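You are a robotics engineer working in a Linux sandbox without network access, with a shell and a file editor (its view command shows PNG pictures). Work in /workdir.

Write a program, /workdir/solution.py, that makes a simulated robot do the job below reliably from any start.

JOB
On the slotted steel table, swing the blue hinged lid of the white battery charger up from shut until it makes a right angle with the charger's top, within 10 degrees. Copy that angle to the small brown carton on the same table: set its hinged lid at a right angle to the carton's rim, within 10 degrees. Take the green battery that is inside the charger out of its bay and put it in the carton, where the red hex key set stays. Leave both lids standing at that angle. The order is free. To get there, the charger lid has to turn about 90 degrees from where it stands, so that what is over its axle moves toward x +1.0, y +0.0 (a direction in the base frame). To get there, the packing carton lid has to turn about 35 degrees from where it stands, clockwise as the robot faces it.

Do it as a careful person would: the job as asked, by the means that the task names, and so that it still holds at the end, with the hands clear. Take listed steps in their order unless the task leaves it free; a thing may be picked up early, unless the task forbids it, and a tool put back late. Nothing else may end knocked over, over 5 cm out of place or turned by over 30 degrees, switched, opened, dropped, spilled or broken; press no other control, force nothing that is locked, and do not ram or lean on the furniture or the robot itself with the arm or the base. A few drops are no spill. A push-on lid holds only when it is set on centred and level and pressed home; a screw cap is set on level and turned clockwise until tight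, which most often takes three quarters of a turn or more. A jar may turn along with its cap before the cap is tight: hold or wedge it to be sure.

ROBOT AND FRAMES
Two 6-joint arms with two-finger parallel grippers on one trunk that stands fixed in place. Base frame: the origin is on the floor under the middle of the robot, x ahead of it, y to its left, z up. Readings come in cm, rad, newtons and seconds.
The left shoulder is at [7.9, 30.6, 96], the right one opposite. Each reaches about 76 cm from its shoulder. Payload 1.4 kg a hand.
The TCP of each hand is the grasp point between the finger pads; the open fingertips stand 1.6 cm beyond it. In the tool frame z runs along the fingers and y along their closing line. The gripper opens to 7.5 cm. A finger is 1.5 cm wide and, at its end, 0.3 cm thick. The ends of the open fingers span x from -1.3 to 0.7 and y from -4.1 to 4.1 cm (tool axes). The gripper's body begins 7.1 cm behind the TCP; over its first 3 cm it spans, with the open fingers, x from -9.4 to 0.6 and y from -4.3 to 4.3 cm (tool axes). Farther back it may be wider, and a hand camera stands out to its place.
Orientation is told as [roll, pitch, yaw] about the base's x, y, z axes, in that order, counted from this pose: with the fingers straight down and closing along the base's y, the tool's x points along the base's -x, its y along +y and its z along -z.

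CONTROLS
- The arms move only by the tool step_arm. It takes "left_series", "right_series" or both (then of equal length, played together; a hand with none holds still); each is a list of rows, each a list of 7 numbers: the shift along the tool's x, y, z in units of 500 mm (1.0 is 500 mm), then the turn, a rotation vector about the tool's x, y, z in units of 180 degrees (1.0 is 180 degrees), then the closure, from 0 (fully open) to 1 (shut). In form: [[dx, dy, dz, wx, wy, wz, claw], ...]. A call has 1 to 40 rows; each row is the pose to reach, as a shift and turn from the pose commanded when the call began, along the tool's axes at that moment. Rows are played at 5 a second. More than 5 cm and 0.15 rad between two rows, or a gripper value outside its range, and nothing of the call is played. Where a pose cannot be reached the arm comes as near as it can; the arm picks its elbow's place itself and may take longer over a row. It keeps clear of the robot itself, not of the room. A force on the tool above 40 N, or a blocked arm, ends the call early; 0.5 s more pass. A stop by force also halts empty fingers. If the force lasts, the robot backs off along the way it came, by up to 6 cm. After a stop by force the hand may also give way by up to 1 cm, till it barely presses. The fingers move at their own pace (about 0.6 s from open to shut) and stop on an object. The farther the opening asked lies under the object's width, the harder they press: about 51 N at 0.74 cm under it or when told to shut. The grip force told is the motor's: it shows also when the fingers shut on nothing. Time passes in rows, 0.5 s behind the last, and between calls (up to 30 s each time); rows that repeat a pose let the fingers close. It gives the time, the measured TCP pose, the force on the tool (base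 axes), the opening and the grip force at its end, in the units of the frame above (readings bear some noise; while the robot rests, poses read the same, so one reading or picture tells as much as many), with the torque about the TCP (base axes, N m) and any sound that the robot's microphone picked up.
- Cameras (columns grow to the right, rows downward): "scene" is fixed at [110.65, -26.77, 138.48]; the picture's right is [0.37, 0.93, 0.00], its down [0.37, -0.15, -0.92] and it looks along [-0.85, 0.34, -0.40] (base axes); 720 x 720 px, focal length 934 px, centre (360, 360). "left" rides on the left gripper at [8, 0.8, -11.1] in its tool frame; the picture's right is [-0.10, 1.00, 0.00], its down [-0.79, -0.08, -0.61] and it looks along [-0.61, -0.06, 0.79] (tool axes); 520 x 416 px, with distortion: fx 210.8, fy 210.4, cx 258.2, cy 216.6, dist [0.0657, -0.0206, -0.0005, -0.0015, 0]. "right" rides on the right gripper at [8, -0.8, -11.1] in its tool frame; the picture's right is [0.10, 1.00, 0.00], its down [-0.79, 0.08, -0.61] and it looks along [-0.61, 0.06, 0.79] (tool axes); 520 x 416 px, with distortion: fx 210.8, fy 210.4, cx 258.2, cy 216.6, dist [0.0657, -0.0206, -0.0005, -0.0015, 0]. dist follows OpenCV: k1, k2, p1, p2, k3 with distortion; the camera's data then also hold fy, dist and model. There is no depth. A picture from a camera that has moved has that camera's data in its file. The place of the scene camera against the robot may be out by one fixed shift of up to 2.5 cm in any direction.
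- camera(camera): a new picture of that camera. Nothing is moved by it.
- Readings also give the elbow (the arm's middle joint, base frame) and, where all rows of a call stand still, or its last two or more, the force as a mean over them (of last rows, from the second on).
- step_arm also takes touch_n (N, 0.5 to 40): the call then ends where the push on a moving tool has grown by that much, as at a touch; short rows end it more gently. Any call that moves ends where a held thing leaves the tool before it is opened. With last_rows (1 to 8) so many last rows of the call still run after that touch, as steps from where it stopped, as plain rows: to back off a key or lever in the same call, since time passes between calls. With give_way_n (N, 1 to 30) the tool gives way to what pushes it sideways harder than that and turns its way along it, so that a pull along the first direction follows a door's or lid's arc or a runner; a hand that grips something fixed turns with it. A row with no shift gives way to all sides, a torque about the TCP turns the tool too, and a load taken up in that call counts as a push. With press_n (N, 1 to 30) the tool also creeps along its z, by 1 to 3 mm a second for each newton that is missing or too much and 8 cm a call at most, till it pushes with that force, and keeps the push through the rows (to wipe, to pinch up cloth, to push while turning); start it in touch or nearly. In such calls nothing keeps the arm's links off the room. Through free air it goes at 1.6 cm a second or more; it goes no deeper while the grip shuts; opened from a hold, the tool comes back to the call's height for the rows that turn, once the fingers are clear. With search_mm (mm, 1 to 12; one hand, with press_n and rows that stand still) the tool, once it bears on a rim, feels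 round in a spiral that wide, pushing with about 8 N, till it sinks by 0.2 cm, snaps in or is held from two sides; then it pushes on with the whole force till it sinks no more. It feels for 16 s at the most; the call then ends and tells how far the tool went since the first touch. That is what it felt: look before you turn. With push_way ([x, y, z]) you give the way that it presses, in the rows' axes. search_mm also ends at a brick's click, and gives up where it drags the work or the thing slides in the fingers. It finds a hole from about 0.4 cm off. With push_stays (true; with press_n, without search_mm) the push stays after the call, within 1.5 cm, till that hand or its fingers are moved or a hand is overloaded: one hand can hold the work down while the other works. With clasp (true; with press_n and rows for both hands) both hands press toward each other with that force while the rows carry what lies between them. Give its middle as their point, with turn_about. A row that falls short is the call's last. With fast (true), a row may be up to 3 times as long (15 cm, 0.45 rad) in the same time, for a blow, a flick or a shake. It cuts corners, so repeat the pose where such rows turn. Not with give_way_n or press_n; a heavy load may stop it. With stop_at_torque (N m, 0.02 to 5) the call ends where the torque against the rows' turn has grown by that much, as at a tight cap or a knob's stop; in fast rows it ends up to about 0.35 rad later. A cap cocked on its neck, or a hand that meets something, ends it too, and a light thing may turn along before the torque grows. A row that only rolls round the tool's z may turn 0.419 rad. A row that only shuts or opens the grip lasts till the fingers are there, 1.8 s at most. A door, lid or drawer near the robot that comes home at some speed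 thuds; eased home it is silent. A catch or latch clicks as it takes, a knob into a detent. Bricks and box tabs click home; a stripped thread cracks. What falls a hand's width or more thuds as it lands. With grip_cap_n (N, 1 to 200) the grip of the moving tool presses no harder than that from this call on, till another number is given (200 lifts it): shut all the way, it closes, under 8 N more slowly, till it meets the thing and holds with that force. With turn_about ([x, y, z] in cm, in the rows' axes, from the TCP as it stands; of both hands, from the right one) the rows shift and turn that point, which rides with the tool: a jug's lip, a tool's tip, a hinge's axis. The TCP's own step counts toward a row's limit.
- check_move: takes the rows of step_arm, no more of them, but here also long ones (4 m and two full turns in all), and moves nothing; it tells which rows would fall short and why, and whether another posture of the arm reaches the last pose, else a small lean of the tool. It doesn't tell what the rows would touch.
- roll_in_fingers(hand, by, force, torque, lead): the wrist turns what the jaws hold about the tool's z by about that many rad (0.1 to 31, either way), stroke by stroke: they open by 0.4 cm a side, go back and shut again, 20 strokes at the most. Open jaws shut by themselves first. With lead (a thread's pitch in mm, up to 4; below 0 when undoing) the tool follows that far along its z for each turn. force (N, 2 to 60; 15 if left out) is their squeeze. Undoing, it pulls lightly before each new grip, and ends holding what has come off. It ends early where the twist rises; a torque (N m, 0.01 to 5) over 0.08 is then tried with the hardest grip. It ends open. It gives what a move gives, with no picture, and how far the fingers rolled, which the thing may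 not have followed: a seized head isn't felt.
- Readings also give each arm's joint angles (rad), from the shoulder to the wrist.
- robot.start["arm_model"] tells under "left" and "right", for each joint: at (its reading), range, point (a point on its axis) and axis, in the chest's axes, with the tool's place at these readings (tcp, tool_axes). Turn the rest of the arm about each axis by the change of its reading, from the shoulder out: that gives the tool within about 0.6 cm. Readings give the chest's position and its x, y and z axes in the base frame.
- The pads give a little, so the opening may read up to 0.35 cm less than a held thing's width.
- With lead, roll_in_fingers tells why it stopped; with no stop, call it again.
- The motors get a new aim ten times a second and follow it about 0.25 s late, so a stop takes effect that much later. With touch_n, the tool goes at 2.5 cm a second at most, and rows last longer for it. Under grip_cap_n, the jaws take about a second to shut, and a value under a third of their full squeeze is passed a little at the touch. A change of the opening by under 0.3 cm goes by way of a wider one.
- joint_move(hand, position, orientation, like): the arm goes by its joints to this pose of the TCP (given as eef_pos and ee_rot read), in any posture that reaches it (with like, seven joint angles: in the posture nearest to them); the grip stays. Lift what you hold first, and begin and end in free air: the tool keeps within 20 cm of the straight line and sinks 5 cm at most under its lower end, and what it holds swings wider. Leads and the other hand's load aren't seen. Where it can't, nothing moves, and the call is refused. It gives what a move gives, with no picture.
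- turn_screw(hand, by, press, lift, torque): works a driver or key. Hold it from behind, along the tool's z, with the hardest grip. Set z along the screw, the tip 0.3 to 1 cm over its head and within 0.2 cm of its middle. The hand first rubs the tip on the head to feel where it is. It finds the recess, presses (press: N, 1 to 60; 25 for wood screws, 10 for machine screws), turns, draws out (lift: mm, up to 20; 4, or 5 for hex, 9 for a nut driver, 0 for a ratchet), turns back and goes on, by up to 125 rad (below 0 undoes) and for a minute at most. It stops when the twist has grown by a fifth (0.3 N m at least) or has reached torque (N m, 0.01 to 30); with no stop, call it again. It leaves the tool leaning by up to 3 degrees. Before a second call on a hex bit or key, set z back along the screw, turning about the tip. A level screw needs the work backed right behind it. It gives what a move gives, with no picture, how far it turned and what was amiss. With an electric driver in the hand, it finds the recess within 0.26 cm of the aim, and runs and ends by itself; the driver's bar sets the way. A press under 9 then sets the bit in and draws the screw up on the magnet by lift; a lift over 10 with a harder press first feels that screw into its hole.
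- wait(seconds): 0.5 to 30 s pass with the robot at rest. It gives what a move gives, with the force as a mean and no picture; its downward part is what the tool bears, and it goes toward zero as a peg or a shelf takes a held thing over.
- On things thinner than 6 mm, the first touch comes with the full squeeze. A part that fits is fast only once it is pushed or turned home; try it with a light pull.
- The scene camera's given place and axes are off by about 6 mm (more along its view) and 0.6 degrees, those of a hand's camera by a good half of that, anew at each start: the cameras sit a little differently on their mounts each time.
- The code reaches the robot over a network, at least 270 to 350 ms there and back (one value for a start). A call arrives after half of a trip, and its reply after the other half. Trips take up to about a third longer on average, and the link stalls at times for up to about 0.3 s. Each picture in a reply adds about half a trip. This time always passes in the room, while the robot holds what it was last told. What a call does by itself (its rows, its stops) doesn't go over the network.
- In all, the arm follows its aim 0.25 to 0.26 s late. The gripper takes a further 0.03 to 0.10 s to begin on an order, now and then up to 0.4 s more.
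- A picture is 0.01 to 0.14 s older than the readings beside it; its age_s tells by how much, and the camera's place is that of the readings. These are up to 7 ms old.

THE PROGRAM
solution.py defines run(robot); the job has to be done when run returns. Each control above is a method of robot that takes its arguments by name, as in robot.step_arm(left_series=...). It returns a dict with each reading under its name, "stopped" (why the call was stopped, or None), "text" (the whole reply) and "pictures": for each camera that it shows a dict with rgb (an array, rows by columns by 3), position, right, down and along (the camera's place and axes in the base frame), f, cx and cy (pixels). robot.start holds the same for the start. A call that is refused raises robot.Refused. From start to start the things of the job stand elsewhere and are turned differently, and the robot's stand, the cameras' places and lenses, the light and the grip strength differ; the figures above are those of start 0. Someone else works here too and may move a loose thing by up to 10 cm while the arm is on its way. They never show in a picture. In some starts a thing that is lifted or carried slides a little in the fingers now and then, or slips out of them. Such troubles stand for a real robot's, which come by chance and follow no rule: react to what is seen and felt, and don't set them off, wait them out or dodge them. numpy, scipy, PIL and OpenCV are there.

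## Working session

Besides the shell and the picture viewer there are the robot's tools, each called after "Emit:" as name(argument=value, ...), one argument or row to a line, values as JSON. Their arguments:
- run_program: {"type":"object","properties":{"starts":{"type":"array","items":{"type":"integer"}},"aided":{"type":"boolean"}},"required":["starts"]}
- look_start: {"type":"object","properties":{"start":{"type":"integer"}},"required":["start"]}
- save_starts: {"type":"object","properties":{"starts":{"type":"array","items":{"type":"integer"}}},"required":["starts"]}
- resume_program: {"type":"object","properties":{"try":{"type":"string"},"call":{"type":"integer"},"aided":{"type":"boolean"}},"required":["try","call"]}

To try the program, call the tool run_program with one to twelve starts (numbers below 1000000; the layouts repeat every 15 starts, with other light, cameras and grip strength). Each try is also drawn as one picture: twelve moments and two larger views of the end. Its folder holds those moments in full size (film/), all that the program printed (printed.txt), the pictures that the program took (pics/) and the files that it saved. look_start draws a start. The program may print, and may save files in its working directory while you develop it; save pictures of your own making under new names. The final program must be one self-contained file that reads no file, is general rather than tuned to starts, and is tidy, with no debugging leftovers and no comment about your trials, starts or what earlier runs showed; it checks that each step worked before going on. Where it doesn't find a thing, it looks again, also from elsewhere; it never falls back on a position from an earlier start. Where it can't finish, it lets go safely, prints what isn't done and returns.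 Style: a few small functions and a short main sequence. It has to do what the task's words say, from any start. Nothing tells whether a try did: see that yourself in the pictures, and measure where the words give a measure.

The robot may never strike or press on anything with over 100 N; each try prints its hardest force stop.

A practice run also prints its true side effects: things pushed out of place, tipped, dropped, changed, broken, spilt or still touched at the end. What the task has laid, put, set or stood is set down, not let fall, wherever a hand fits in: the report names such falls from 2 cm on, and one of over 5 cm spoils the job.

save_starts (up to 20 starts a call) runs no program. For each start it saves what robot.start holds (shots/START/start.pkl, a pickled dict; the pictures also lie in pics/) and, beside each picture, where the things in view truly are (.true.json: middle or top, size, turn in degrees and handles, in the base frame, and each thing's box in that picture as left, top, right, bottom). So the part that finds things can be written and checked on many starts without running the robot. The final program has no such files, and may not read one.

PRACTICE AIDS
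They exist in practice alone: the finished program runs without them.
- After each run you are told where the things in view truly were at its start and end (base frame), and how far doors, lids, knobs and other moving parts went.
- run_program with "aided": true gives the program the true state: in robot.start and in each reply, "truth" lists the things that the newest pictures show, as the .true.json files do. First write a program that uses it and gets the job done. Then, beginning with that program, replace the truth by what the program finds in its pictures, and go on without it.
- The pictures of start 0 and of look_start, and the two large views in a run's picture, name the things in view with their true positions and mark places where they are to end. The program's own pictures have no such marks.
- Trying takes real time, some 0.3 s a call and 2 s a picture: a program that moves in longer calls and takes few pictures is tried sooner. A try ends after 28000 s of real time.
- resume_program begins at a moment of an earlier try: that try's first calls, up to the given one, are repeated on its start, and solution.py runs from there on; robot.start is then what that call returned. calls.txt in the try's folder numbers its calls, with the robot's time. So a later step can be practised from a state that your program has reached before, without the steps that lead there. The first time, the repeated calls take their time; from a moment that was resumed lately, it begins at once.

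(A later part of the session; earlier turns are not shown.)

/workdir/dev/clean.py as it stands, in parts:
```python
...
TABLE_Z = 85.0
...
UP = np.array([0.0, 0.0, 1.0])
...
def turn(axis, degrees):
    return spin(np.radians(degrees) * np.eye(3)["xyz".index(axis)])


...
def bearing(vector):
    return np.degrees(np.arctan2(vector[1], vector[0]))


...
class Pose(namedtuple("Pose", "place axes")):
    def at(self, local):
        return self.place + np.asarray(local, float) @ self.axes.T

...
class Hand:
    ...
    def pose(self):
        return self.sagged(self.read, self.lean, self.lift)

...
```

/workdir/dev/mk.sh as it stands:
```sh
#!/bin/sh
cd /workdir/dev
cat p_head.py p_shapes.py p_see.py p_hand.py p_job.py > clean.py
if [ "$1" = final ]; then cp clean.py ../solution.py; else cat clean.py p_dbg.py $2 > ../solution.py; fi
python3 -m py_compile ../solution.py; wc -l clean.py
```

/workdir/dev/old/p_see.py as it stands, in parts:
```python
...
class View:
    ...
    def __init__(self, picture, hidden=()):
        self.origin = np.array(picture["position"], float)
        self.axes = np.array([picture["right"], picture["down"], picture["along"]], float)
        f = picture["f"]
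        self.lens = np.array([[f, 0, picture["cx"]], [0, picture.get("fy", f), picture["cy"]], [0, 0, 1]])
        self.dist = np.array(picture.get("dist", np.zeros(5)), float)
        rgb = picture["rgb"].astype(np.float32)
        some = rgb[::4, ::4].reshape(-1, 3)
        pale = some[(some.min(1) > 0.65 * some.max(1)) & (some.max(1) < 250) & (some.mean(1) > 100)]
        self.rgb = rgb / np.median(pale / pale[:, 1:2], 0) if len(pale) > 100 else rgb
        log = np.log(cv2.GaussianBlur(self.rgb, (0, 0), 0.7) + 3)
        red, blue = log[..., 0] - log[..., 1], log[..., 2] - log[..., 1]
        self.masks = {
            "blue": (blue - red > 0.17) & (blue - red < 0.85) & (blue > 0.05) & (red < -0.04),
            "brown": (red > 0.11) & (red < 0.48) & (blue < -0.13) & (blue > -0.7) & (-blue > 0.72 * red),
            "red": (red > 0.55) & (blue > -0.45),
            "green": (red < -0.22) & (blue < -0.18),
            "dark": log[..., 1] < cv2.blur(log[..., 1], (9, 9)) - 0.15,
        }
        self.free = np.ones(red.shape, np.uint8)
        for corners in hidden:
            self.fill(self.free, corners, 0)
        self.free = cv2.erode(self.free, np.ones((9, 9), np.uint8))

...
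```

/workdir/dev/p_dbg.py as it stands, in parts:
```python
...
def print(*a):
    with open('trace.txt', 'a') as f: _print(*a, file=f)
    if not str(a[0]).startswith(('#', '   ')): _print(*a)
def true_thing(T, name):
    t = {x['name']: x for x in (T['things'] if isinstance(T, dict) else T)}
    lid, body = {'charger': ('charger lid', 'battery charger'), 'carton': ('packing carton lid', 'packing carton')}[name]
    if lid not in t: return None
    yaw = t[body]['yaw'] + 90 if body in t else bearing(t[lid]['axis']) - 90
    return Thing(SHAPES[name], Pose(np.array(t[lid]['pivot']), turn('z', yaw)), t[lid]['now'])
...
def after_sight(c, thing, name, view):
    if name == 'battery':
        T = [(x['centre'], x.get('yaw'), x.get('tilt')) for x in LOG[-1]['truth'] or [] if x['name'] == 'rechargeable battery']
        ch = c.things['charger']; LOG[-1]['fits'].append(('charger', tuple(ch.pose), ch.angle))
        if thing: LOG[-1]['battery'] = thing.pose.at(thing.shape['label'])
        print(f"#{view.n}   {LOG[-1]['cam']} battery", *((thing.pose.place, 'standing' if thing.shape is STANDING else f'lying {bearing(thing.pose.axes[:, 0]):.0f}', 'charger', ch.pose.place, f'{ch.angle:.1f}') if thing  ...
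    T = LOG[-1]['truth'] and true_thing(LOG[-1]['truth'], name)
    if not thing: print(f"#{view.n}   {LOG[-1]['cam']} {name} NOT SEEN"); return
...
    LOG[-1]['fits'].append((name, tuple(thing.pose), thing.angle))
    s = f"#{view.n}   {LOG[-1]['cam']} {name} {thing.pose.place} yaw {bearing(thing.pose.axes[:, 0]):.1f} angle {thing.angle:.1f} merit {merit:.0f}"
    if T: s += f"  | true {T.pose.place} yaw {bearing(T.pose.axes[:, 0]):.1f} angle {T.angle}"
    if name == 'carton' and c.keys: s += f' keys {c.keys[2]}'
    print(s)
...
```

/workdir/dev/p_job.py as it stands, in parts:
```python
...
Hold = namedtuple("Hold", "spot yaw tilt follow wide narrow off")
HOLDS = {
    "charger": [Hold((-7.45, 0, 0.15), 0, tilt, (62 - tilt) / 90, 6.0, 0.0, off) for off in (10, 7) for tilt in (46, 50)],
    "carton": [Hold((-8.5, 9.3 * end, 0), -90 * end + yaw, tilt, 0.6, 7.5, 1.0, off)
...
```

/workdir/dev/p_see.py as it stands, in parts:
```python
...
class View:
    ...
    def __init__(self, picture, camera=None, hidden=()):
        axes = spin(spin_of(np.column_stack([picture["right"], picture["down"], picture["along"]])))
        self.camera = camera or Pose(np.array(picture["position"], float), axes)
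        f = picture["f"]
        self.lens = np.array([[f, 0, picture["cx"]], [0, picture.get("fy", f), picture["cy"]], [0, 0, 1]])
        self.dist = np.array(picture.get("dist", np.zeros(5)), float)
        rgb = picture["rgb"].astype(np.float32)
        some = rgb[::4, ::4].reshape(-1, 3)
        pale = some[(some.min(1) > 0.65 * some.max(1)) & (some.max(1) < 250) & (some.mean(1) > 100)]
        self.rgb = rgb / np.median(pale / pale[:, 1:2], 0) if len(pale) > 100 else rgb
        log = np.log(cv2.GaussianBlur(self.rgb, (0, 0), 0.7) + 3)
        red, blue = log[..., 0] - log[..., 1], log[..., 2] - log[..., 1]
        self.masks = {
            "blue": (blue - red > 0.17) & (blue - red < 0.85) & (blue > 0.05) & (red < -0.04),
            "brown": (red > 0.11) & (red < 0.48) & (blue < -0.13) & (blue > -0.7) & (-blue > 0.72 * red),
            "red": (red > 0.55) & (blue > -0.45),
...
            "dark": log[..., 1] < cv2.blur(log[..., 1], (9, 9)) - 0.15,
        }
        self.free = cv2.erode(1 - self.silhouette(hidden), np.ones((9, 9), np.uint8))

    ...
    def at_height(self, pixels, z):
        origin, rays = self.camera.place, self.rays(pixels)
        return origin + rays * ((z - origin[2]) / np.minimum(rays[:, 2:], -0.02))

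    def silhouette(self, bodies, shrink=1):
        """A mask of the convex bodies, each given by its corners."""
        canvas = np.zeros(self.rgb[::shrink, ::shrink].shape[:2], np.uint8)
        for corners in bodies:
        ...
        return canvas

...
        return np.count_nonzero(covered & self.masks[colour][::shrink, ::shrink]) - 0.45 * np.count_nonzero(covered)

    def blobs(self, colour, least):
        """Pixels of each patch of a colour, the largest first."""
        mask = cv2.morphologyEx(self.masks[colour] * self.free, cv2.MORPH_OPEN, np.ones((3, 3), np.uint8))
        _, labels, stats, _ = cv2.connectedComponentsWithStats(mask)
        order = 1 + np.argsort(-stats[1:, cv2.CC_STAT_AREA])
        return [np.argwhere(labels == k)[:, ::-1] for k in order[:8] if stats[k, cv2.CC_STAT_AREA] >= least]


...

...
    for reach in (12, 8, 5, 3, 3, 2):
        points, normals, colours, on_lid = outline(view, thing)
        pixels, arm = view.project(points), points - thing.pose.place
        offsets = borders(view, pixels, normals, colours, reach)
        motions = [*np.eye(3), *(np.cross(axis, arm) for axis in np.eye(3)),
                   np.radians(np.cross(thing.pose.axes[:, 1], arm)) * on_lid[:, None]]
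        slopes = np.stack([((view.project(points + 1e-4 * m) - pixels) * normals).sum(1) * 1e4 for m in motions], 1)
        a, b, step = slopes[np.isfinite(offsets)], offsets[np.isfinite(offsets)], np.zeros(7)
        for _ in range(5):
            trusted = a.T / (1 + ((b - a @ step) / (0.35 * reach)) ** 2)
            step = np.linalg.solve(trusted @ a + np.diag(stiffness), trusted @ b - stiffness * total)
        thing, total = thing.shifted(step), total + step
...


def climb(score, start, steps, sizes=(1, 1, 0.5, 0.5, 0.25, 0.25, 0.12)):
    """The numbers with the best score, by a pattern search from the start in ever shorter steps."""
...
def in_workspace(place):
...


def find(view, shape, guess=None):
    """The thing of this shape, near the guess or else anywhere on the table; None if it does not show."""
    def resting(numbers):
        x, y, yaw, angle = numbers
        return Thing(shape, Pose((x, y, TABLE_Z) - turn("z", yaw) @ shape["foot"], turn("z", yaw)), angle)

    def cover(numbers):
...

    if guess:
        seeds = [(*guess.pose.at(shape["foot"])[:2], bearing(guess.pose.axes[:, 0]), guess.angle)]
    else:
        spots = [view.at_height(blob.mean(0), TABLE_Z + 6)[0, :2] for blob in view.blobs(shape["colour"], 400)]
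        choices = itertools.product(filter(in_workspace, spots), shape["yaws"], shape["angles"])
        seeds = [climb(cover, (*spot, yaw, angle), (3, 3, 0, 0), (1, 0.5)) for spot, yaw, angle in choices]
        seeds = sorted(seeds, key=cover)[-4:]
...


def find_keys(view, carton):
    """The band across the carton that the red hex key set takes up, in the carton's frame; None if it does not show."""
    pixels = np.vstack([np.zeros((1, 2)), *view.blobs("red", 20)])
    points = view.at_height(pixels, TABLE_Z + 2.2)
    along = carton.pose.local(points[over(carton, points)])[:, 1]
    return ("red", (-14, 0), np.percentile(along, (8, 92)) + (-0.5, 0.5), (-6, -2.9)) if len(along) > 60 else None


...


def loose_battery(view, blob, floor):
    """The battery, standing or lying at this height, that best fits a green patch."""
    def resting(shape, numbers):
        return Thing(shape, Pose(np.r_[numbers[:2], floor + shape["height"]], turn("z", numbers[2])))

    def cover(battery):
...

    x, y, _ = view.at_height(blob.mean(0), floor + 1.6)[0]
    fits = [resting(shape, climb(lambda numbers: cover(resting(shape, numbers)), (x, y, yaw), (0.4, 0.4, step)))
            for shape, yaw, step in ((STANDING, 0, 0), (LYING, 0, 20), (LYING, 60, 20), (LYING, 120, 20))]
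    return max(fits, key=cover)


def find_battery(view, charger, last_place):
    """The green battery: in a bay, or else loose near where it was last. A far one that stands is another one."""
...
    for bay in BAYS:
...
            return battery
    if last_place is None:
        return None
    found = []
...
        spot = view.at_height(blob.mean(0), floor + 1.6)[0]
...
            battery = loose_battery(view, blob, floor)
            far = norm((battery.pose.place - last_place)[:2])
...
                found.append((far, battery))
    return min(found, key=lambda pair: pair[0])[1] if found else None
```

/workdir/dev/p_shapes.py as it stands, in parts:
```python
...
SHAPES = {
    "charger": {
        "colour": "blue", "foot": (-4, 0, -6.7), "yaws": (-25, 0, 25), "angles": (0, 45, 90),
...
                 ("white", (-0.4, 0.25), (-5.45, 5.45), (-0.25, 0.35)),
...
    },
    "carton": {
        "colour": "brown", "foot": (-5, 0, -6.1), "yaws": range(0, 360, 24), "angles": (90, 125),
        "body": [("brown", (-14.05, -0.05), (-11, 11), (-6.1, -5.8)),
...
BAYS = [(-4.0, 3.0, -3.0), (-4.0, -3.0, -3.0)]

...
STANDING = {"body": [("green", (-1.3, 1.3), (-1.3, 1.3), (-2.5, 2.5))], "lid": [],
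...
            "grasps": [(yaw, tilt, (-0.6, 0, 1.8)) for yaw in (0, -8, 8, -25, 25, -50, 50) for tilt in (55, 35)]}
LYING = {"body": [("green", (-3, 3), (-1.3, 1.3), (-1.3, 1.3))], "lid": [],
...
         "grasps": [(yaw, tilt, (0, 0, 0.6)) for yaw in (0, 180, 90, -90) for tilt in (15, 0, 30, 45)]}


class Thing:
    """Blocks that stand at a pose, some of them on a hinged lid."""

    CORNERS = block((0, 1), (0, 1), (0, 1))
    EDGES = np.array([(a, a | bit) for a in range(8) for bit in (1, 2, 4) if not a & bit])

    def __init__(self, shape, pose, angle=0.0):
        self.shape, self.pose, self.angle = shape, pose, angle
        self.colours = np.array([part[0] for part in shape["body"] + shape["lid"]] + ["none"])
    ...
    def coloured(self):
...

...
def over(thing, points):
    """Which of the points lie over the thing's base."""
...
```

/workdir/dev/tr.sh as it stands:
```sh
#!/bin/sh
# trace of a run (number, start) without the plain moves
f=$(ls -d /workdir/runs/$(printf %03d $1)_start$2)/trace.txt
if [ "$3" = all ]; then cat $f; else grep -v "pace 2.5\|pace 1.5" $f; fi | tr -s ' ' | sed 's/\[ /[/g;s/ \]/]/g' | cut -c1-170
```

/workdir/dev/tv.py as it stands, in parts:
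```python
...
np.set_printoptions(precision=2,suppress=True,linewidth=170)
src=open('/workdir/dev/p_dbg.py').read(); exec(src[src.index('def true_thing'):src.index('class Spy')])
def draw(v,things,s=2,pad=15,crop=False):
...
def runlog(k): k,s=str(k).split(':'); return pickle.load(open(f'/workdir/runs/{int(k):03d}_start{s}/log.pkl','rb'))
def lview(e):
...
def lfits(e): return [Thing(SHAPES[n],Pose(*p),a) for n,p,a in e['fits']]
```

```bash
cd /workdir/dev; python3 - <<'EOF'
s=open('p_shapes.py').read()
a=s.index('        "body": [("white", (-10.05'); b=s.index('    },\n    "carton"')
s=s[:a]+'''        "body": [("white", (-10.05, 0.45), (-6.5, 6.5), (-6.7, -3.05)),
                 ("white", (-1.15, 0.4), (-5.9, 5.9), (-3.05, -0.3)),
                 ("white", (-0.4, 0.25), (-5.45, 5.45), (-0.25, 0.35)),
                 ("dark", (-9.45, -7.05), (-0.5, 5.0), (-3.1, -3.0))],
        "lid": [("blue", (-6.45, -0.2), (-6, 6), (0.0, 0.35)),
                ("blue", (-6.45, -6.25), (-6, 6), (-2.88, 0.0)),
                ("blue", (-6.25, -1.17), (-6, -5.8), (-2.88, 0.0)),
                ("blue", (-6.25, -1.17), (5.8, 6), (-2.88, 0.0)),
                ("blue", (-7.95, -6.45), (-1.75, 1.75), (0.0, 0.35)),
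                ("blue", (-7.0, -6.45), (-5.7, -4.8), (-2.85, -2.45)),
                ("blue", (-7.0, -6.45), (4.8, 5.7), (-2.85, -2.45))],
'''+s[b:]
a=s.index('# A battery in a frame'); b=s.index('class Thing')
s=s[:a]+'''# A battery in a frame at its middle: the corners of its green label and of the pale cap that hides
# some of it, and the hand's (yaw, tilt, place) on it.
RIM = np.array([(1.3 * np.cos(a), 1.3 * np.sin(a), 0) for a in np.arange(12) * np.pi / 6])
LABEL, CAP = (np.vstack([RIM + z * UP for z in ends]) for ends in ((-2.5, 1.5), (1.5, 2.5)))
STANDING = {"body": [("green", (-1.3, 1.3), (-1.3, 1.3), (-2.5, 2.5))], "lid": [],
            "height": 2.5, "label": LABEL, "caps": [CAP],
            "grasps": [(yaw, tilt, (-0.6, 0, 1.8)) for yaw in (0, -8, 8, -25, 25, -50, 50) for tilt in (55, 35)]}
LYING = {"body": [("green", (-3, 3), (-1.3, 1.3), (-1.3, 1.3))], "lid": [],
         "height": 1.3, "label": LABEL[:, ::-1] + (0.5, 0, 0), "caps": [],
         "grasps": [(yaw, tilt, (0, 0, 0.6)) for yaw in (0, 180, 90, -90) for tilt in (15, 0, 30, 45)]}


'''+s[b:]
open('p_shapes.py','w').write(s)

s=open('p_see.py').read()
s=s.replace('"green": (red < -0.22) & (blue < -0.18),','"green": (red < -0.12) & (blue < -0.12),')
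a=s.index('    def cover(self, bodies'); b=s.index('    def blobs(')
s=s[:a]+'''    def cover(self, colour, bodies, hidden=(), shrink=1):
        """Pixels of the colour that the bodies cover, less a share of all that they cover."""
        covered = (self.silhouette(bodies, shrink) > self.silhouette(hidden, shrink)) & self.free[::shrink, ::shrink]
        return np.count_nonzero(covered & self.masks[colour][::shrink, ::shrink]) - 0.45 * np.count_nonzero(covered)

'''+s[b:]
s=s.replace('return view.cover(resting(numbers).coloured(), shape["colour"], 3)','return view.cover(shape["colour"], resting(numbers).coloured(), shrink=3)')
s=s.replace('''def snap(view, thing):
    """Lays the thing's outline on the picture. Gives the thing, its points that lie on a border and all its points."""
    stiffness, total = np.array([1, 1, 15, 400, 400, 15, 0.1]) ** 2, np.zeros(7)''','''def snap(view, thing, firm=False):
    """Lays the thing's outline on the picture, turning it but little if firm. Gives the thing and how well it fits."""
    stiffness, total = np.array([1, 1, 15, 400, 400, 200 if firm else 15, 0.1]) ** 2, np.zeros(7)''')
s=s.replace('''    return thing, np.sum(np.abs(b - a @ step) < 1.2), len(points)''','''    hits = np.sum(np.abs(b - a @ step) < 1.2)
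    return thing, (hits > max(25, 0.5 * len(points))) * (hits - 0.3 * len(points)) * (1.15 if firm else 1)''')
a=s.index('    tries = seeds[-1:]'); b=s.index('def find_keys')
s=s[:a]+'''    fits = [snap(view, resting(climb(cover, seed, (1.5, 1.5, 6, 10)))) for seed in seeds]
    fits += [snap(view, resting(seed), bool(guess)) for seed in seeds[-1:]]
    thing, merit = max(fits, key=lambda fit: fit[1], default=(None, 0))
    return thing if merit else None


'''+s[b:]
a=s.index('def loose_battery')
s=s[:a]+'''def greenness(view, battery, floor):
    """Above zero where the part of the battery's label that stands over the floor shows green."""
    label = np.maximum(battery.pose.at(battery.shape["label"]), (-np.inf, -np.inf, floor))
    return view.cover("green", [label], [battery.pose.at(cap) for cap in battery.shape["caps"]])


def loose_battery(view, blob, floor):
    """The battery, standing or lying at this height, that best fits a green patch."""
    def resting(shape, numbers):
        return Thing(shape, Pose(np.r_[numbers[:2], floor + shape["height"]], turn("z", numbers[2])))

    def cover(battery):
        return greenness(view, battery, floor)

    x, y, _ = view.at_height(blob.mean(0), floor + 1.6)[0]
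    fits = [resting(shape, climb(lambda numbers: cover(resting(shape, numbers)), (x, y, yaw), (0.4, 0.4, step)))
            for shape, yaw, step in ((STANDING, 0, 0), (LYING, 0, 20), (LYING, 60, 20), (LYING, 120, 20))]
    return max(fits, key=cover)


def find_battery(view, charger, last_place):
    """The green battery: in a bay, or else loose near where it was last. A far one that stands is another one."""
    top = charger.pose.at(BAYS[0])[2]
    for bay in BAYS:
        battery = Thing(STANDING, Pose(charger.pose.at(bay), charger.pose.axes))
        if greenness(view, battery, top) > 3:
            return battery
    if last_place is None:
        return None
    found = []
    for blob, floor in itertools.product(view.blobs("green", 40), (TABLE_Z + 0.1, top)):
        spot = view.at_height(blob.mean(0), floor + 1.6)[0]
        if in_workspace(spot) and over(charger, spot) == (floor == top):
            battery = loose_battery(view, blob, floor)
            far = norm((battery.pose.place - last_place)[:2])
            if greenness(view, battery, floor) > 5 and (far < 9 or battery.shape is LYING):
                found.append((far, battery))
    return min(found, key=lambda pair: pair[0])[1] if found else None
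'''
open('p_see.py','w').write(s)
s=open('p_job.py').read()
s=s.replace("Hold((-7.55, 0, 0.1)","Hold((-7.45, 0, 0.15)")
open('p_job.py','w').write(s)
s=open('p_dbg.py').read()
s=s.replace("_, hits, count = snap(view, thing)","merit = snap(view, thing)[1]").replace("{hits}/{count}","merit {merit:.0f}")
open('p_dbg.py','w').write(s)
EOF
./mk.sh dev; cat > t7.py <<'EOF'
from tv import *
for run in sys.argv[1:]:
    prev=None; out=[]
    for e in runlog(run):
        if e['fits'] and e['fits'][0][0]=='charger' and e['n']<60:
            v=lview(e); T=true_thing(e['truth'],'charger'); old=lfits(e)[0]
            g=Thing(SHAPES['charger'],prev.pose,90 if T.angle>45 else prev.angle) if prev else None
            ch=find(v,SHAPES['charger'],g)
            if not ch: out.append(f"{e['n']}:NONE"); continue
            prev=ch
            b=Thing(STANDING,Pose(ch.pose.at(BAYS[0]),ch.pose.axes))
            out.append(f"{e['n']}{e['cam'][0]}: a{ch.angle-T.angle:.1f} y{bearing(ch.pose.axes[:,0])-bearing(T.pose.axes[:,0]):.1f} g{greenness(v,b,b.pose.place[2]):.0f}")
    print(run,' | '.join(out))
EOF
python3 t7.py 9:11 9:12 9:1; cat t1.py
```

```text
886 clean.py
9:11 1s: a-0.2 y0.1 g-227 | 4r: a-0.8 y-0.0 g-156 | 6r: a1.7 y0.0 g-184 | 8r: a1.1 y0.0 g-172 | 15r: a0.0 y-0.6 g130 | 17r: a-0.1 y-0.4 g143 | 18r: a-0.2 y-0.3 g120 | 19s: a-0.9 y-0.4 g-224 | 21r: a-0.2 y-0.3 g70 | 23r: a0.1 y-0.3 g0 | 25r: a0.6 y-0.3 g21 | 30r: a0.6 y-0.3 g11 | 31s: a-0.8 y-0.4 g-224 | 33r: a0.1 y-0.2 g106 | 35r: a-0.4 y-0.2 g113 | 37r: a2.8 y-0.2 g31 | 39r: a-2.4 y-0.1 g-3 | 40s: a-0.8 y-0.4 g-224 | 42r: a-0.7 y-0.2 g53 | 44r: a-0.1 y-0.1 g196 | 46r: a-3.8 y-0.2 g60 | 48r: a2.0 y-0.1 g13 | 49s: a-0.7 y-0.4 g-224 | 51r: a-0.3 y-0.3 g84 | 53r: a-0.5 y-0.3 g93 | 55r: a-0.5 y-0.3 g30 | 57r: a2.9 y-0.3 g-3 | 58s: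 a-0.8 y-0.4 g-224
9:12 1s: a-0.7 y0.2 g-233 | 4r: a-1.0 y0.1 g-156 | 6r: a-1.0 y0.1 g-171 | 8r: a1.9 y0.1 g-194 | 17r: a-1.4 y0.1 g121 | 18r: a-1.5 y0.1 g120 | 19s: a-0.9 y0.0 g-235 | 21r: a-0.3 y0.0 g54 | 23r: a1.8 y0.1 g53 | 25r: a0.6 y0.1 g33 | 30r: a0.0 y0.1 g20 | 31s: a-0.9 y0.1 g-236 | 33r: a-0.1 y0.1 g81 | 35r: a0.5 y0.0 g179 | 37r: a-1.0 y0.0 g46 | 39r: a-0.3 y0.0 g35 | 40s: a-0.9 y-0.0 g-234 | 42r: a-0.6 y0.0 g147 | 44r: a0.1 y0.0 g0 | 46r: a0.7 y0.1 g70 | 48r: a0.1 y0.1 g32 | 49s: a-1.0 y0.0 g-235 | 51r: a-0.3 y0.1 g67 | 53r: a-0.9 y0.1 g128 | 55r: a-0.1 y0.0 g50 | 57r: a0.2 y0.0 g31 | 58s: a-1.0 y-0.0 g-234
9:1 1s: a0.0 y0.0 g-274 | 4r: a-0.8 y0.1 g-152 | 6r: a1.1 y0.2 g-177 | 8r: a0.8 y0.2 g-174 | 17r: a0.4 y-0.6 g127 | 19r: a-0.0 y-0.5 g140 | 20r: a-0.0 y-0.3 g138 | 21s: a0.0 y-0.4 g-273 | 23r: a-0.3 y-0.2 g42 | 25r: a0.3 y-0.2 g78 | 27r: a0.5 y-0.2 g19 | 32r: a0.3 y-0.2 g9 | 33s: a-0.6 y-0.4 g-272 | 35r: a-0.1 y-0.1 g71 | 37r: a0.6 y-0.2 g0 | 39r: a-2.0 y-0.2 g30 | 41r: a0.8 y-0.2 g25 | 42s: a-0.4 y-0.3 g-272 | 44r: a0.8 y-0.2 g128 | 46r: a-0.5 y-0.1 g108 | 48r: a1.0 y-0.1 g47 | 50r: a3.8 y0.8 g29 | 51s: a-0.7 y-0.3 g-271 | 53r: a0.3 y-0.1 g55 | 55r: a-0.6 y-0.0 g193 | 57r: a2.2 y-0.0 g31 | 59r: a0.4 y-0.0 g25
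from tv import *
class Fake:
    def __init__(s,st): s.start=st
    def camera(s,camera): return s.start
for s in range(35):
    st,T=shot(s); t0=time.time(); c=Cell(Fake(st)); t1=time.time()
    v=c.overview(); out=[]
    for n in SHAPES:
        th=c.sight(n,v); tr=true_thing(T,n)
        out+=[n,th.pose.place-tr.pose.place,round((bearing(th.pose.axes[:,0])-bearing(tr.pose.axes[:,0])+180)%360-180,1),round(th.angle-tr.angle,1),'%d/%d'%snap(v,th)[1:]] if th else [n,None]
    print(s,*out,round(t1-t0,1),round(time.time()-t1,1),c.hands[0].mount.place)
```

Emit:
run_program(
  starts=[0,2,3,6],
  aided=true,
)

```text
start 0: the program ran to its end; ended at 177 s after 64 calls; force stops 0; side effects: none; picture: runs/010_start0/film.png
truly, at the start (base frame, cm): charger lid middle [56.0, -17.0, 91.2], turned to 0.1 degrees (shut 0.0, open 105.0); packing carton lid middle [43.0, 23.1, 97.6], turned to 125.0 degrees (shut 0.0, open 125.0); packing carton middle [48.6, 13.2, 88.0], turned 30.0 degrees; battery charger middle [55.2, -17.0, 88.2], turned -90.0 degrees; hex key set middle [45.6, 11.5, 86.7], turned -60.0 degrees; alkaline battery middle [69.3, 20.8, 87.9], turned -140.0 degrees; alkaline battery middle [69.3, 15.1, 87.9], turned -115.0 degrees; battery tray middle [74.5, 18.0, 85.8], turned -88.0 degrees; limit switch roller lever middle [79.3, 56.6, 87.6], turned to -0.0 degrees (shut 0.0, open 9.0); rechargeable battery middle [74.5, 14.9, 87.9], turned -65.0 degrees
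truly, at the end (base frame, cm): charger lid middle [59.1, -16.9, 95.8], turned to 88.5 degrees (shut 0.0, open 105.0); packing carton lid middle [44.8, 19.7, 98.9], turned to 93.9 degrees (shut 0.0, open 125.0); rechargeable battery middle [50.8, 12.3, 87.8], turned -54.0 degrees; packing carton middle [48.5, 13.2, 88.0], turned 30.0 degrees; second sprung charger contact middle [59.4, -19.9, 95.7], slid to -0.0 (shut 0.0, open 0.2); hex key set middle [45.5, 11.5, 86.7], turned -60.0 degrees; battery charger middle [55.1, -16.9, 88.2], turned -90.0 degrees; first sprung charger contact middle [59.4, -13.9, 95.7], slid to -0.0 (shut 0.0, open 0.2); battery charger cord middle [67.8, -20.9, 86.5]; alkaline battery middle [69.3, 20.8, 87.9], turned -140.0 degrees
truly, parts that move: charger lid turns from 0 (shut) to 105 (open) degrees: 0.1 at the start, 0 to 88.5 on the way, 88.5 at the end; packing carton lid turns from 0 (shut) to 125 (open) degrees: 125 at the start, 93.9 to 125 on the way, 93.9 at the end; limit switch roller lever turns from 0 (shut) to 9 (open) degrees: -0 at the start, -0 to -0 on the way, -0 at the end; second sprung charger contact slides from 0 (shut) to 2 (open) mm: -0 at the start, -0 to -0 on the way, -0 at the end; first sprung charger contact slides from 0 (shut) to 2 (open) mm: -0 at the start, -0 to -0 on the way, -0 at the end
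stow_battery: the battery is not in the carton
Done: standing the charger's lid upright
Done: standing the carton's lid upright
Done: putting the battery in the carton
Done: clearing the hands

start 2: the program ran to its end; ended at 185 s after 73 calls; force stops 0; side effects: none; picture: runs/010_start2/film.png
truly, at the start (base frame, cm): charger lid middle [56.0, -17.0, 91.2], turned to 0.1 degrees (shut 0.0, open 105.0); packing carton lid middle [49.6, 29.1, 97.6], turned to 125.0 degrees (shut 0.0, open 125.0); packing carton middle [50.5, 17.7, 88.0], turned 4.0 degrees; battery charger middle [55.2, -17.0, 88.2], turned -90.0 degrees; hex key set middle [47.0, 17.4, 86.7], turned -86.0 degrees; battery charger cord middle [67.9, -20.9, 86.5]; alkaline battery middle [69.3, 20.8, 87.9], turned -140.0 degrees; alkaline battery middle [69.3, 15.1, 87.9], turned -115.0 degrees; battery tray middle [74.5, 18.0, 85.8], turned -88.0 degrees; limit switch roller lever middle [79.3, 56.6, 87.6], turned to -0.0 degrees (shut 0.0, open 9.0); rechargeable battery middle [74.5, 14.9, 87.9], turned -65.0 degrees
truly, at the end (base frame, cm): charger lid middle [59.2, -17.0, 95.8], turned to 87.7 degrees (shut 0.0, open 105.0); packing carton lid middle [49.7, 25.2, 98.9], turned to 93.6 degrees (shut 0.0, open 125.0); rechargeable battery middle [42.7, 17.4, 87.8], turned -85.0 degrees; packing carton middle [50.3, 17.8, 88.0], turned 5.0 degrees; hex key set middle [46.9, 17.5, 86.7], turned -85.0 degrees; second sprung charger contact middle [59.4, -20.0, 95.7], slid to -0.0 (shut 0.0, open 0.2); battery charger middle [55.1, -16.9, 88.2], turned -90.0 degrees; first sprung charger contact middle [59.4, -14.0, 95.7], slid to -0.0 (shut 0.0, open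 0.2); battery charger cord middle [67.8, -20.9, 86.5]; alkaline battery middle [69.3, 20.8, 87.9], turned -140.0 degrees; alkaline battery middle [69.3, 15.1, 87.9], turned -115.0 degrees
truly, parts that move: charger lid turns from 0 (shut) to 105 (open) degrees: 0.1 at the start, 0.1 to 87.8 on the way, 87.7 at the end; packing carton lid turns from 0 (shut) to 125 (open) degrees: 125 at the start, 93.6 to 125 on the way, 93.6 at the end; limit switch roller lever turns from 0 (shut) to 9 (open) degrees: -0 at the start, -0 to -0 on the way, -0 at the end; second sprung charger contact slides from 0 (shut) to 2 (open) mm: -0 at the start, -0 to -0 on the way, -0 at the end; first sprung charger contact slides from 0 (shut) to 2 (open) mm: -0 at the start, -0 to -0 on the way, -0 at the end
stow_battery: the battery is not in the carton
stow_battery: no hand reaches there
stow_battery: no hand reaches there
stow_battery: no hand reaches there
stow_battery: no hand reaches there
stow_battery: no hand reaches there
stow_battery: no hand reaches there
Done: standing the charger's lid upright
Done: standing the carton's lid upright
Not done: putting the battery in the carton
Done: clearing the hands

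start 3: the program ran to its end; ended at 148 s after 54 calls; force stops 0; side effects: none; picture: runs/010_start3/film.png
truly, at the start (base frame, cm): charger lid middle [61.0, -17.0, 91.2], turned to 0.1 degrees (shut 0.0, open 105.0); packing carton lid middle [59.2, 14.7, 97.6], turned to 125.0 degrees (shut 0.0, open 125.0); packing carton middle [57.0, 3.5, 88.0], turned -11.0 degrees; battery charger middle [60.2, -17.0, 88.2], turned -90.0 degrees; hex key set middle [53.6, 4.2, 86.7], turned -101.0 degrees; alkaline battery middle [74.3, 20.8, 87.9], turned -140.0 degrees; alkaline battery middle [74.3, 15.1, 87.9], turned -115.0 degrees; battery tray middle [79.5, 18.0, 85.8], turned -88.0 degrees; rechargeable battery middle [79.5, 14.9, 87.9], turned -65.0 degrees; battery charger plug middle [82.9, -25.0, 87.1], turned -90.0 degrees
truly, at the end (base frame, cm): charger lid middle [64.5, -17.0, 95.8], turned to 89.4 degrees (shut 0.0, open 105.0); packing carton lid middle [58.4, 10.8, 98.9], turned to 94.4 degrees (shut 0.0, open 125.0); rechargeable battery middle [62.6, 1.2, 87.8], turned -62.0 degrees; packing carton middle [57.0, 3.5, 88.0], turned -11.0 degrees; second sprung charger contact middle [64.8, -20.0, 95.7], slid to -0.0 (shut 0.0, open 0.2); battery charger middle [60.3, -17.1, 88.2], turned -88.0 degrees; first sprung charger contact middle [64.6, -14.0, 95.7], slid to -0.0 (shut 0.0, open 0.2); hex key set middle [53.5, 4.1, 86.7], turned -101.0 degrees
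truly, parts that move: charger lid turns from 0 (shut) to 105 (open) degrees: 0.1 at the start, -0 to 90.4 on the way, 89.4 at the end; packing carton lid turns from 0 (shut) to 125 (open) degrees: 125 at the start, 94.4 to 125 on the way, 94.4 at the end; second sprung charger contact slides from 0 (shut) to 2 (open) mm: -0 at the start, -0 to -0 on the way, -0 at the end; first sprung charger contact slides from 0 (shut) to 2 (open) mm: -0 at the start, -0 to -0 on the way, -0 at the end
Done: standing the charger's lid upright
Done: standing the carton's lid upright
Done: putting the battery in the carton
Done: clearing the hands

start 6: the program ran to its end; ended at 254 s after 100 calls; force stops 0; side effects: none; picture: runs/010_start6/film.png
truly, at the start (base frame, cm): charger lid middle [56.0, -22.0, 91.2], turned to 0.1 degrees (shut 0.0, open 105.0); packing carton lid middle [58.7, 9.9, 97.6], turned to 125.0 degrees (shut 0.0, open 125.0); packing carton middle [48.3, 5.3, 88.0], turned -66.0 degrees; battery charger middle [55.2, -22.0, 88.2], turned -90.0 degrees; hex key set middle [46.9, 8.5, 86.7], turned -156.0 degrees; alkaline battery middle [69.3, 15.8, 87.9], turned -140.0 degrees; alkaline battery middle [69.3, 10.1, 87.9], turned -115.0 degrees; battery tray middle [74.5, 13.0, 85.8], turned -88.0 degrees; rechargeable battery middle [74.5, 9.9, 87.9], turned -65.0 degrees; alkaline battery middle [79.7, 15.4, 87.9], turned -40.0 degrees; zinc carbon battery middle [79.7, 9.7, 87.9], turned -15.0 degrees; limit switch roller lever middle [79.3, 51.6, 87.6], turned to -0.0 degrees (shut 0.0, open 9.0)
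truly, at the end (base frame, cm): charger lid middle [59.3, -22.0, 95.8], turned to 89.5 degrees (shut 0.0, open 105.0); packing carton lid middle [55.5, 6.6, 98.9], turned to 93.6 degrees (shut 0.0, open 125.0); rechargeable battery middle [50.9, -1.6, 87.8], turned -89.0 degrees; packing carton middle [48.7, 3.6, 88.0], turned -67.0 degrees; second sprung charger contact middle [59.5, -25.0, 95.7], slid to -0.0 (shut 0.0, open 0.2); battery charger middle [55.2, -22.0, 88.2], turned -91.0 degrees; hex key set middle [47.4, 6.9, 86.7], turned -157.0 degrees; battery charger cord middle [67.8, -26.0, 86.5]
truly, parts that move: charger lid turns from 0 (shut) to 105 (open) degrees: 0.1 at the start, 0 to 89.6 on the way, 89.5 at the end; packing carton lid turns from 0 (shut) to 125 (open) degrees: 125 at the start, 81.3 to 125 on the way, 93.6 at the end; limit switch roller lever turns from 0 (shut) to 9 (open) degrees: -0 at the start, -0 to -0 on the way, -0 at the end; second sprung charger contact slides from 0 (shut) to 2 (open) mm: -0 at the start, -0 to -0 on the way, -0 at the end; first sprung charger contact slides from 0 (shut) to 2 (open) mm: -0 at the start, -0 to -0 on the way, -0 at the end
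stand_lid: the carton's lid does not stay upright
Done: standing the charger's lid upright
Done: standing the carton's lid upright
Done: putting the battery in the carton
Done: clearing the hands
```

```bash
cd /workdir/dev; ./tr.sh 10 0 | sed -n '14,60p' | cut -c1-200; echo; ./tr.sh 10 2 | sed -n '24,48p'; echo; ./tr.sh 10 6 | sed -n '/chose left/,$p' | grep -v " look "
```

```text
#13 right charger [59.41 -17.05 91.67] yaw -0.0 angle 85.1 merit 48 | true [59.8 -16.9 91.7] yaw 0.0 angle 86.0
#15 t=41.5 look right at [54.24 -17. 103.02] lean [-0.37 1.55 -1.09] sag [-0.52 -0.41 -0.55]
#15 right charger [59.21 -17.33 91.67] yaw -0.1 angle 86.3 merit 53 | true [59.8 -16.9 91.7] yaw 0.0 angle 86.0
#16 t=45.6 move right pace 1.0 to [57.91 -17.33 99.55] err [0.02 0.06 0.31] F [-3.1, 0.2, 0.4] open 5.99
#17 t=46.8 move right pace 1.0 to [57.91 -17.33 99.55] err [0.21 0.11 0.18] F [-2.7, 0.1, 0.7] open 5.99
#18 t=48.1 move right pace 1.0 to [57.91 -17.33 99.55] err [0.18 0.08 0.22] F [-5.2, -0.9, -1.7] open 5.99
#19 grip right (0.0, 2) -> 3.59 5.4
#20 t=54.5 move right pace 0.6 to [58.42 -17.33 99.57] err [-0.19 0.13 0.18] F [-5.2, -2.5, 0.6] open 3.58
#21 grip right (6.0,) -> 5.96 0.0
#24 t=61.9 look right at [48.12 -17.45 101.63] lean [-0.45 1.36 -1.5] sag [-0.47 -0.53 -0.52]
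#24 right charger [59.36 -17.11 91.73] yaw -0.0 angle 87.8 merit 49 | true [59.8 -16.9 91.7] yaw 0.0 angle 88.5
#25 t=61.9 look right at [48.13 -17.43 101.61] lean [-0.43 1.33 -1.46] sag [-0.46 -0.52 -0.54]
#25 right battery [55.38 -14.09 88.72] standing charger [59.38 -17.08 91.72] 87.7 | true [([55.8, -13.9, 88.7], -90.0, 0), ([74.5, 14.9, 87.9], -65.0, 0)]
 chose right (8, 55, (-0.6, 0, 1.8))
#26 grip right (4.6,) -> 4.58 0.0
#28 t=69.9 look right at [50.64 -14.86 93.43] lean [-0.25 1.63 -1.66] sag [-0.41 -0.57 -0.64]
#28 right battery [55.36 -14.15 88.73] standing charger [59.36 -17.16 91.72] 87.4 | true [([55.8, -13.9, 88.7], -90.0, 0), ([74.5, 14.9, 87.9], -65.0, 0)]
#29 t=73.2 move right pace 1.0 to [54.77 -14.24 90.53] err [-0.22 -0.01 -0.38] F [-4.3, -1.1, 0.0] open 4.58
#30 t=74.4 move right pace 1.0 to [54.77 -14.24 90.53] err [0.18 0.07 0.24] F [-1.8, -1.1, -0.8] open 4.58
#31 t=75.6 move right pace 1.0 to [54.77 -14.24 90.53] err [0.1 0.06 0.15] F [2.0, 0.8, 0.2] open 4.58
#32 grip right (0, 30) -> 2.51 30.5
#33 t=80.7 move right pace 0.7 to [54.86 -14.36 94.02] err [-0.33 -0.14 -0.96] F [-3.5, -0.7, -3.9] open 2.51
#35 scene charger [60.25 -16.19 91.74] yaw -0.1 angle 89.1 merit 74 | true [59.8 -16.9 91.7] yaw 0.0 angle 88.5
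#35 scene carton [45.87 20.14 91.23] yaw 120.1 angle 125.2 merit 220 | true [45.1 19.3 91.1] yaw 120.0 angle 125.0 keys [0.55 6.38]
 chose right (7, 0, (-9, -2, -5.8))
#37 t=98.1 look right at [51.95 12.77 97.37] lean [-1.38 1.29 -1.55] sag [-0.16 -0.76 -0.83]
#37 right carton [44.44 19.2 91.08] yaw 119.8 angle 124.5 merit 61 | true [45.1 19.3 91.1] yaw 120.0 angle 125.0 keys [0.52 2.12]
#38 t=102.5 move right pace 1.0 to [50.53 12.09 90.66] err [-0.24 -0.22 -0.59] F [4.9, 4.7, -0.6] open 2.51
#39 t=103.9 move right pace 0.3 to [50.53 12.09 89.71] err [0.19 -0.05 0.32] F [-0.2, 0.0, 0.9] open 2.51
#40 grip right (4.31,) -> 4.32 0.0
#41 t=109.0 move right pace 1.2 to [50.77 12.08 98.85] err [0.09 -0.02 0.24] F [-5.2, -5.5, -2.7] open 4.32
#42 t=109.0 look right at [50.88 12.02 99.19] lean [-1.44 1.31 -1.67] sag [-0.11 -0.8 -0.76]
#42 right battery [76.32 14.89 86.4] lying 20 charger [60.25 -16.19 91.74] 89.1 | true [([50.9, 12.3, 87.8], -55.0, 0), ([74.5, 14.9, 87.9], -65.0, 0)]
stow_battery: the battery is not in the carton
#43 grip right (6.32,) -> 6.31 0.1
#44 t=117.8 move right pace 1.0 to [48.64 10. 101.87] err [0.04 0.03 0.36] F [3.8, 3.2, 0.7] open 6.31
#45 grip right (7.5,) -> 7.49 0.0
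#47 t=123.2 look right at [48.49 9.99 102.17] lean [-1.57 1.74 -1.53] sag [-0.27 -0.81 -0.79]
#47 right battery [45.77 12.38 86.4] lying 138 charger [60.25 -16.19 91.74] 89.1 | true [([50.9, 12.3, 87.8], -55.0, 0), ([74.5, 14.9, 87.9], -65.0, 0)]
#49 scene charger [60.16 -16.34 91.74] yaw -0.1 angle 89.3 merit 71 | true [59.8 -16.9 91.7] yaw 0.0 angle 88.5
#49 scene carton [45.73 19.97 91.21] yaw 120.1 angle 125.2 merit 223 | true [45.1 19.3 91.1] yaw 120.0 angle 125.0 keys [0.91 6.4]
 chose left ((-8.5, 9.3, 0), -105, 50, 0.6, 7.5, 1.0, 10)
#50 grip left (7.5,) -> 7.53 0.0
#52 t=144.6 look left at [27.44 12.52 102.23] lean [1.79 -0.84 -0.98] sag [0.34 0.32 0.21]
#52 left carton [45.38 19.46 91.08] yaw 119.8 angle 124.3 merit 110 | true [45.1 19.3 91.1] yaw 120.0 angle 125.0 keys [-0.15 4.15]
#54 t=148.2 look left at [29.61 19.11 100.93] lean [2. -0.38 -0.31] sag [0.1 0.47 -0.14]
#54 left carton [45.24 19.61 91.1] yaw 119.7 angle 124.7 merit 114 | true [45.1 19.3 91.1] yaw 120.0 angle 125.0 keys [-0.25 4.58]

#21 t=51.7 move right pace 1.0 to [53.6 -14.22 90.53] err [-0.17 0. -0.21] F [-3.8, -0.9, 0.3] open 4.58
#22 t=52.9 move right pace 1.0 to [53.6 -14.22 90.53] err [0.15 -0.03 0.19] F [-4.0, -0.7, 0.2] open 4.58
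#23 t=54.1 move right pace 1.0 to [53.6 -14.22 90.53] err [0.09 -0.09 -0.01] F [1.0, 0.4, 1.3] open 4.58
#24 grip right (0, 30) -> 2.49 30.2
#25 t=59.4 move right pace 0.7 to [53.63 -14.3 93.81] err [-0.18 -0.01 -0.74] F [-0.5, 0.3, -2.4] open 2.49
#27 scene charger [60.33 -16.22 91.75] yaw 0.0 angle 86.7 merit 66 | true [59.9 -17. 91.7] yaw 0.0 angle 87.7
#27 scene carton [50.71 25.64 91.2] yaw 94.4 angle 124.7 merit 161 | true [50. 24.7 91.1] yaw 94.0 angle 125.0 keys [-1.13 4.96]
 chose right (0, -30, (-7, 8, -5.8))
#29 t=77.9 look right at [43.34 17.16 97.82] lean [-5.7 1.23 -0.95] sag [-0.28 -1.91 -1.61]
#29 right carton [48.15 24.39 91.24] yaw 93.9 angle 125.0 merit 96 | true [50. 24.7 91.1] yaw 94.0 angle 125.0 keys [0.16 5.58]
#31 t=81.8 look right at [40.12 16.37 96.89] lean [-5.97 0.98 -0.83] sag [-0.23 -2.03 -1.72]
#31 right carton [48.24 24.31 91.14] yaw 94.1 angle 124.6 merit 123 | true [50. 24.7 91.1] yaw 94.0 angle 125.0 keys [-0.46 2.77]
#32 t=85.7 move right pace 1.0 to [40.19 16.53 90.36] err [-0.04 0.25 0.04] F [1.0, 1.2, 1.2] open 2.49
#33 t=87.6 move right pace 0.3 to [40.19 16.53 89.41] err [0.18 0.36 0.87] F [1.0, 2.5, 3.0] open 2.49
#34 grip right (4.29,) -> 4.33 0.0
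#35 t=92.9 move right pace 1.2 to [40.48 16.83 99.29] err [0.26 0.13 0.04] F [-0.7, -4.3, -0.9] open 4.33
#36 t=92.9 look right at [40.78 17.04 99.52] lean [-5.76 0.85 -0.78] sag [-0.17 -1.87 -1.63]
#36 right battery NOT SEEN | true [([42.8, 17.4, 87.8], -86.0, 0), ([74.5, 14.9, 87.9], -65.0, 0)]
#37 scene charger [60.33 -16.22 91.76] yaw 0.0 angle 86.6 merit 66 | true [59.9 -17. 91.7] yaw 0.0 angle 87.7
#37 scene carton [50.64 25.66 91.19] yaw 94.3 angle 123.6 merit 153 | true [49.9 24.7 91.1] yaw 94.0 angle 124.0 keys [-1.14 5.21]
#37 scene battery NOT SEEN | true [([42.8, 17.4, 87.8], -86.0, 0), ([74.5, 14.9, 87.9], -65.0, 0)]
 chose right (0, 12, 102, 35)
#39 t=100.5 look right at [33.5 8.07 103.14] lean [-4.99 1.88 -0.56] sag [-0.6 -1.92 -1.34]
#39 right battery [74.77 14.94 86.4] lying 20 charger [60.33 -16.22 91.76] 86.6 | true [([42.8, 17.4, 87.8], -86.0, 0), ([74.5, 14.9, 87.9], -65.0, 0)]
stow_battery: the battery is not in the carton

 chose left ((-8.5, 9.3, 0), -75, 62, 0.6, 7.5, 1.0, 5)
#45 grip left (7.5,) -> 7.49 0.0
#47 left carton [54.69 7.7 91.02] yaw 24.3 angle 123.6 merit 88 | true [54.7 8.1 91.1] yaw 24.0 angle 125.0 keys [-0.42 2.81]
#49 left carton [54.74 7.41 91.03] yaw 24.2 angle 124.6 merit 92 | true [54.7 8.1 91.1] yaw 24.0 angle 125.0 keys [0.38 4.86]
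#50 t=127.2 move left pace 1.0 to [54.71 18.7 98.29] err [0.06 -0.53 0.25] F [-3.2, 0.5, 0.1] open 7.49
#51 t=128.4 move left pace 1.0 to [54.71 18.7 98.29] err [-0.22 -0.15 -0.41] F [1.3, -1.0, 1.8] open 7.49
#52 t=129.6 move left pace 1.0 to [54.71 18.7 98.29] err [-0.09 0.08 -0.22] F [-1.5, 0.3, -2.7] open 7.49
#53 grip left (1.0, 2) -> 1.84 2.9
#54 t=142.1 move left pace 0.6 to [50.04 16.6 99.68] err [0.24 0.28 0.02] F [4.4, 1.3, 1.9] open 1.09
#55 grip left (7.5,) -> 7.49 0.1
#58 left carton [54.98 7.26 91.04] yaw 23.6 angle 81.6 merit 98 | true [55.1 7.6 91.1] yaw 23.0 angle 82.1 keys [-0.46 3.18]
#60 left carton [54.92 7.14 91.03] yaw 23.3 angle 81.8 merit 98 | true [55.1 7.6 91.1] yaw 23.0 angle 82.1 keys [-0.46 3.24]
#61 t=155.9 move left pace 1.0 to [49.44 16.03 99.55] err [0.04 0.06 0.14] F [-0.5, 2.0, -0.6] open 7.49
#62 t=157.1 move left pace 1.0 to [49.44 16.03 99.55] err [0.02 0.01 -0.11] F [1.2, 0.2, 1.8] open 7.49
#63 grip left (1.0, 2) -> 1.06 0.1
#64 t=166.2 move left pace 0.6 to [50.61 16.53 99.67] err [-0.12 -0.04 -0.18] F [-4.8, -0.3, -2.1] open 1.06
#65 grip left (7.5,) -> 7.5 0.0
#68 left carton [54.96 6.61 91.06] yaw 23.1 angle 82.0 merit 93 | true [55.2 7. 91.1] yaw 23.0 angle 82.3 keys [-0.65 2.71]
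#70 left carton [55.16 6.64 91.02] yaw 23.4 angle 82.0 merit 95 | true [55.2 7. 91.1] yaw 23.0 angle 82.3 keys [-0.51 3.27]
#71 t=180.1 move left pace 1.0 to [49.69 15.53 99.56] err [-0.26 0.21 -0.21] F [-3.8, 0.3, 0.0] open 7.5
#72 t=181.3 move left pace 1.0 to [49.69 15.53 99.56] err [0.13 -0.11 -0.04] F [-5.1, 0.5, -0.6] open 7.5
#73 t=182.5 move left pace 1.0 to [49.69 15.53 99.56] err [0.19 0.02 -0.01] F [5.0, -0.3, 0.2] open 7.5
#74 grip left (1.0, 2) -> 1.03 0.1
#75 t=191.5 move left pace 0.6 to [50.84 16.03 99.67] err [-0.05 -0.05 -0.14] F [-4.3, 0.0, -1.2] open 1.03
#76 grip left (7.5,) -> 7.47 0.1
stand_lid: the carton's lid does not stay upright
#78 grip right (6.27,) -> 6.27 0.0
#79 t=200.7 move right pace 1.0 to [30.29 -36.12 106.51] err [-0.04 0.15 0.3] F [-0.8, 0.9, -2.7] open 6.27
#80 grip right (7.5,) -> 7.5 0.0
#82 scene charger [58.52 -21.73 91.77] yaw -0.8 angle 89.1 merit 81 | true [59.9 -22. 91.7] yaw -1.0 angle 89.5
#82 scene carton [54.12 6.78 91.1] yaw 23.1 angle 83.1 merit 114 | true [55.2 6.4 91.1] yaw 23.0 angle 83.4 keys [-1.28 5.16]
 chose left ((-8.5, 9.3, 0), -90, 50, 0.6, 7.5, 1.0, 10)
#83 grip left (7.5,) -> 7.47 0.0
#85 left carton [55.26 5.69 91.18] yaw 23.0 angle 83.2 merit 129 | true [55.2 6.4 91.1] yaw 23.0 angle 83.4 keys [-0.27 2.72]
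#87 left carton [55.05 5.86 91.21] yaw 22.9 angle 83.2 merit 99 | true [55.2 6.4 91.1] yaw 23.0 angle 83.4 keys [0.6 6.29]
#88 t=225.7 move left pace 1.0 to [50.11 14.9 100.07] err [-0.24 0.11 -0.32] F [0.4, 1.0, 1.9] open 7.47
#89 t=226.9 move left pace 1.0 to [50.11 14.9 100.07] err [0.04 -0.06 -0.26] F [-5.1, 0.9, -2.2] open 7.47
#90 t=228.2 move left pace 1.0 to [50.11 14.9 100.07] err [0.15 0.02 0.02] F [4.4, -0.2, 1.1] open 7.47
#91 grip left (1.0, 2) -> 1.73 2.9
#92 t=236.8 move left pace 0.6 to [51.1 15.32 100.13] err [-0.19 0.05 0.03] F [-5.9, 0.0, 1.3] open 1.73
#93 grip left (7.5,) -> 7.46 0.0
#96 left carton [54.99 5.89 91.2] yaw 23.3 angle 93.4 merit 147 | true [55.1 6.4 91.1] yaw 23.0 angle 93.6 keys [-0.21 2.98]
#99 scene charger [58.51 -21.74 91.77] yaw -0.8 angle 89.0 merit 82 | true [59.9 -22. 91.7] yaw -1.0 angle 89.5
#100 scene carton [54.17 6.59 91.28] yaw 23.6 angle 93.1 merit 125 | true [55.1 6.4 91.1] yaw 23.0 angle 93.6 keys [-1.05 5.33]
Done: standing the charger's lid upright
Done: standing the carton's lid upright
Done: putting the battery in the carton
Done: clearing the hands
```

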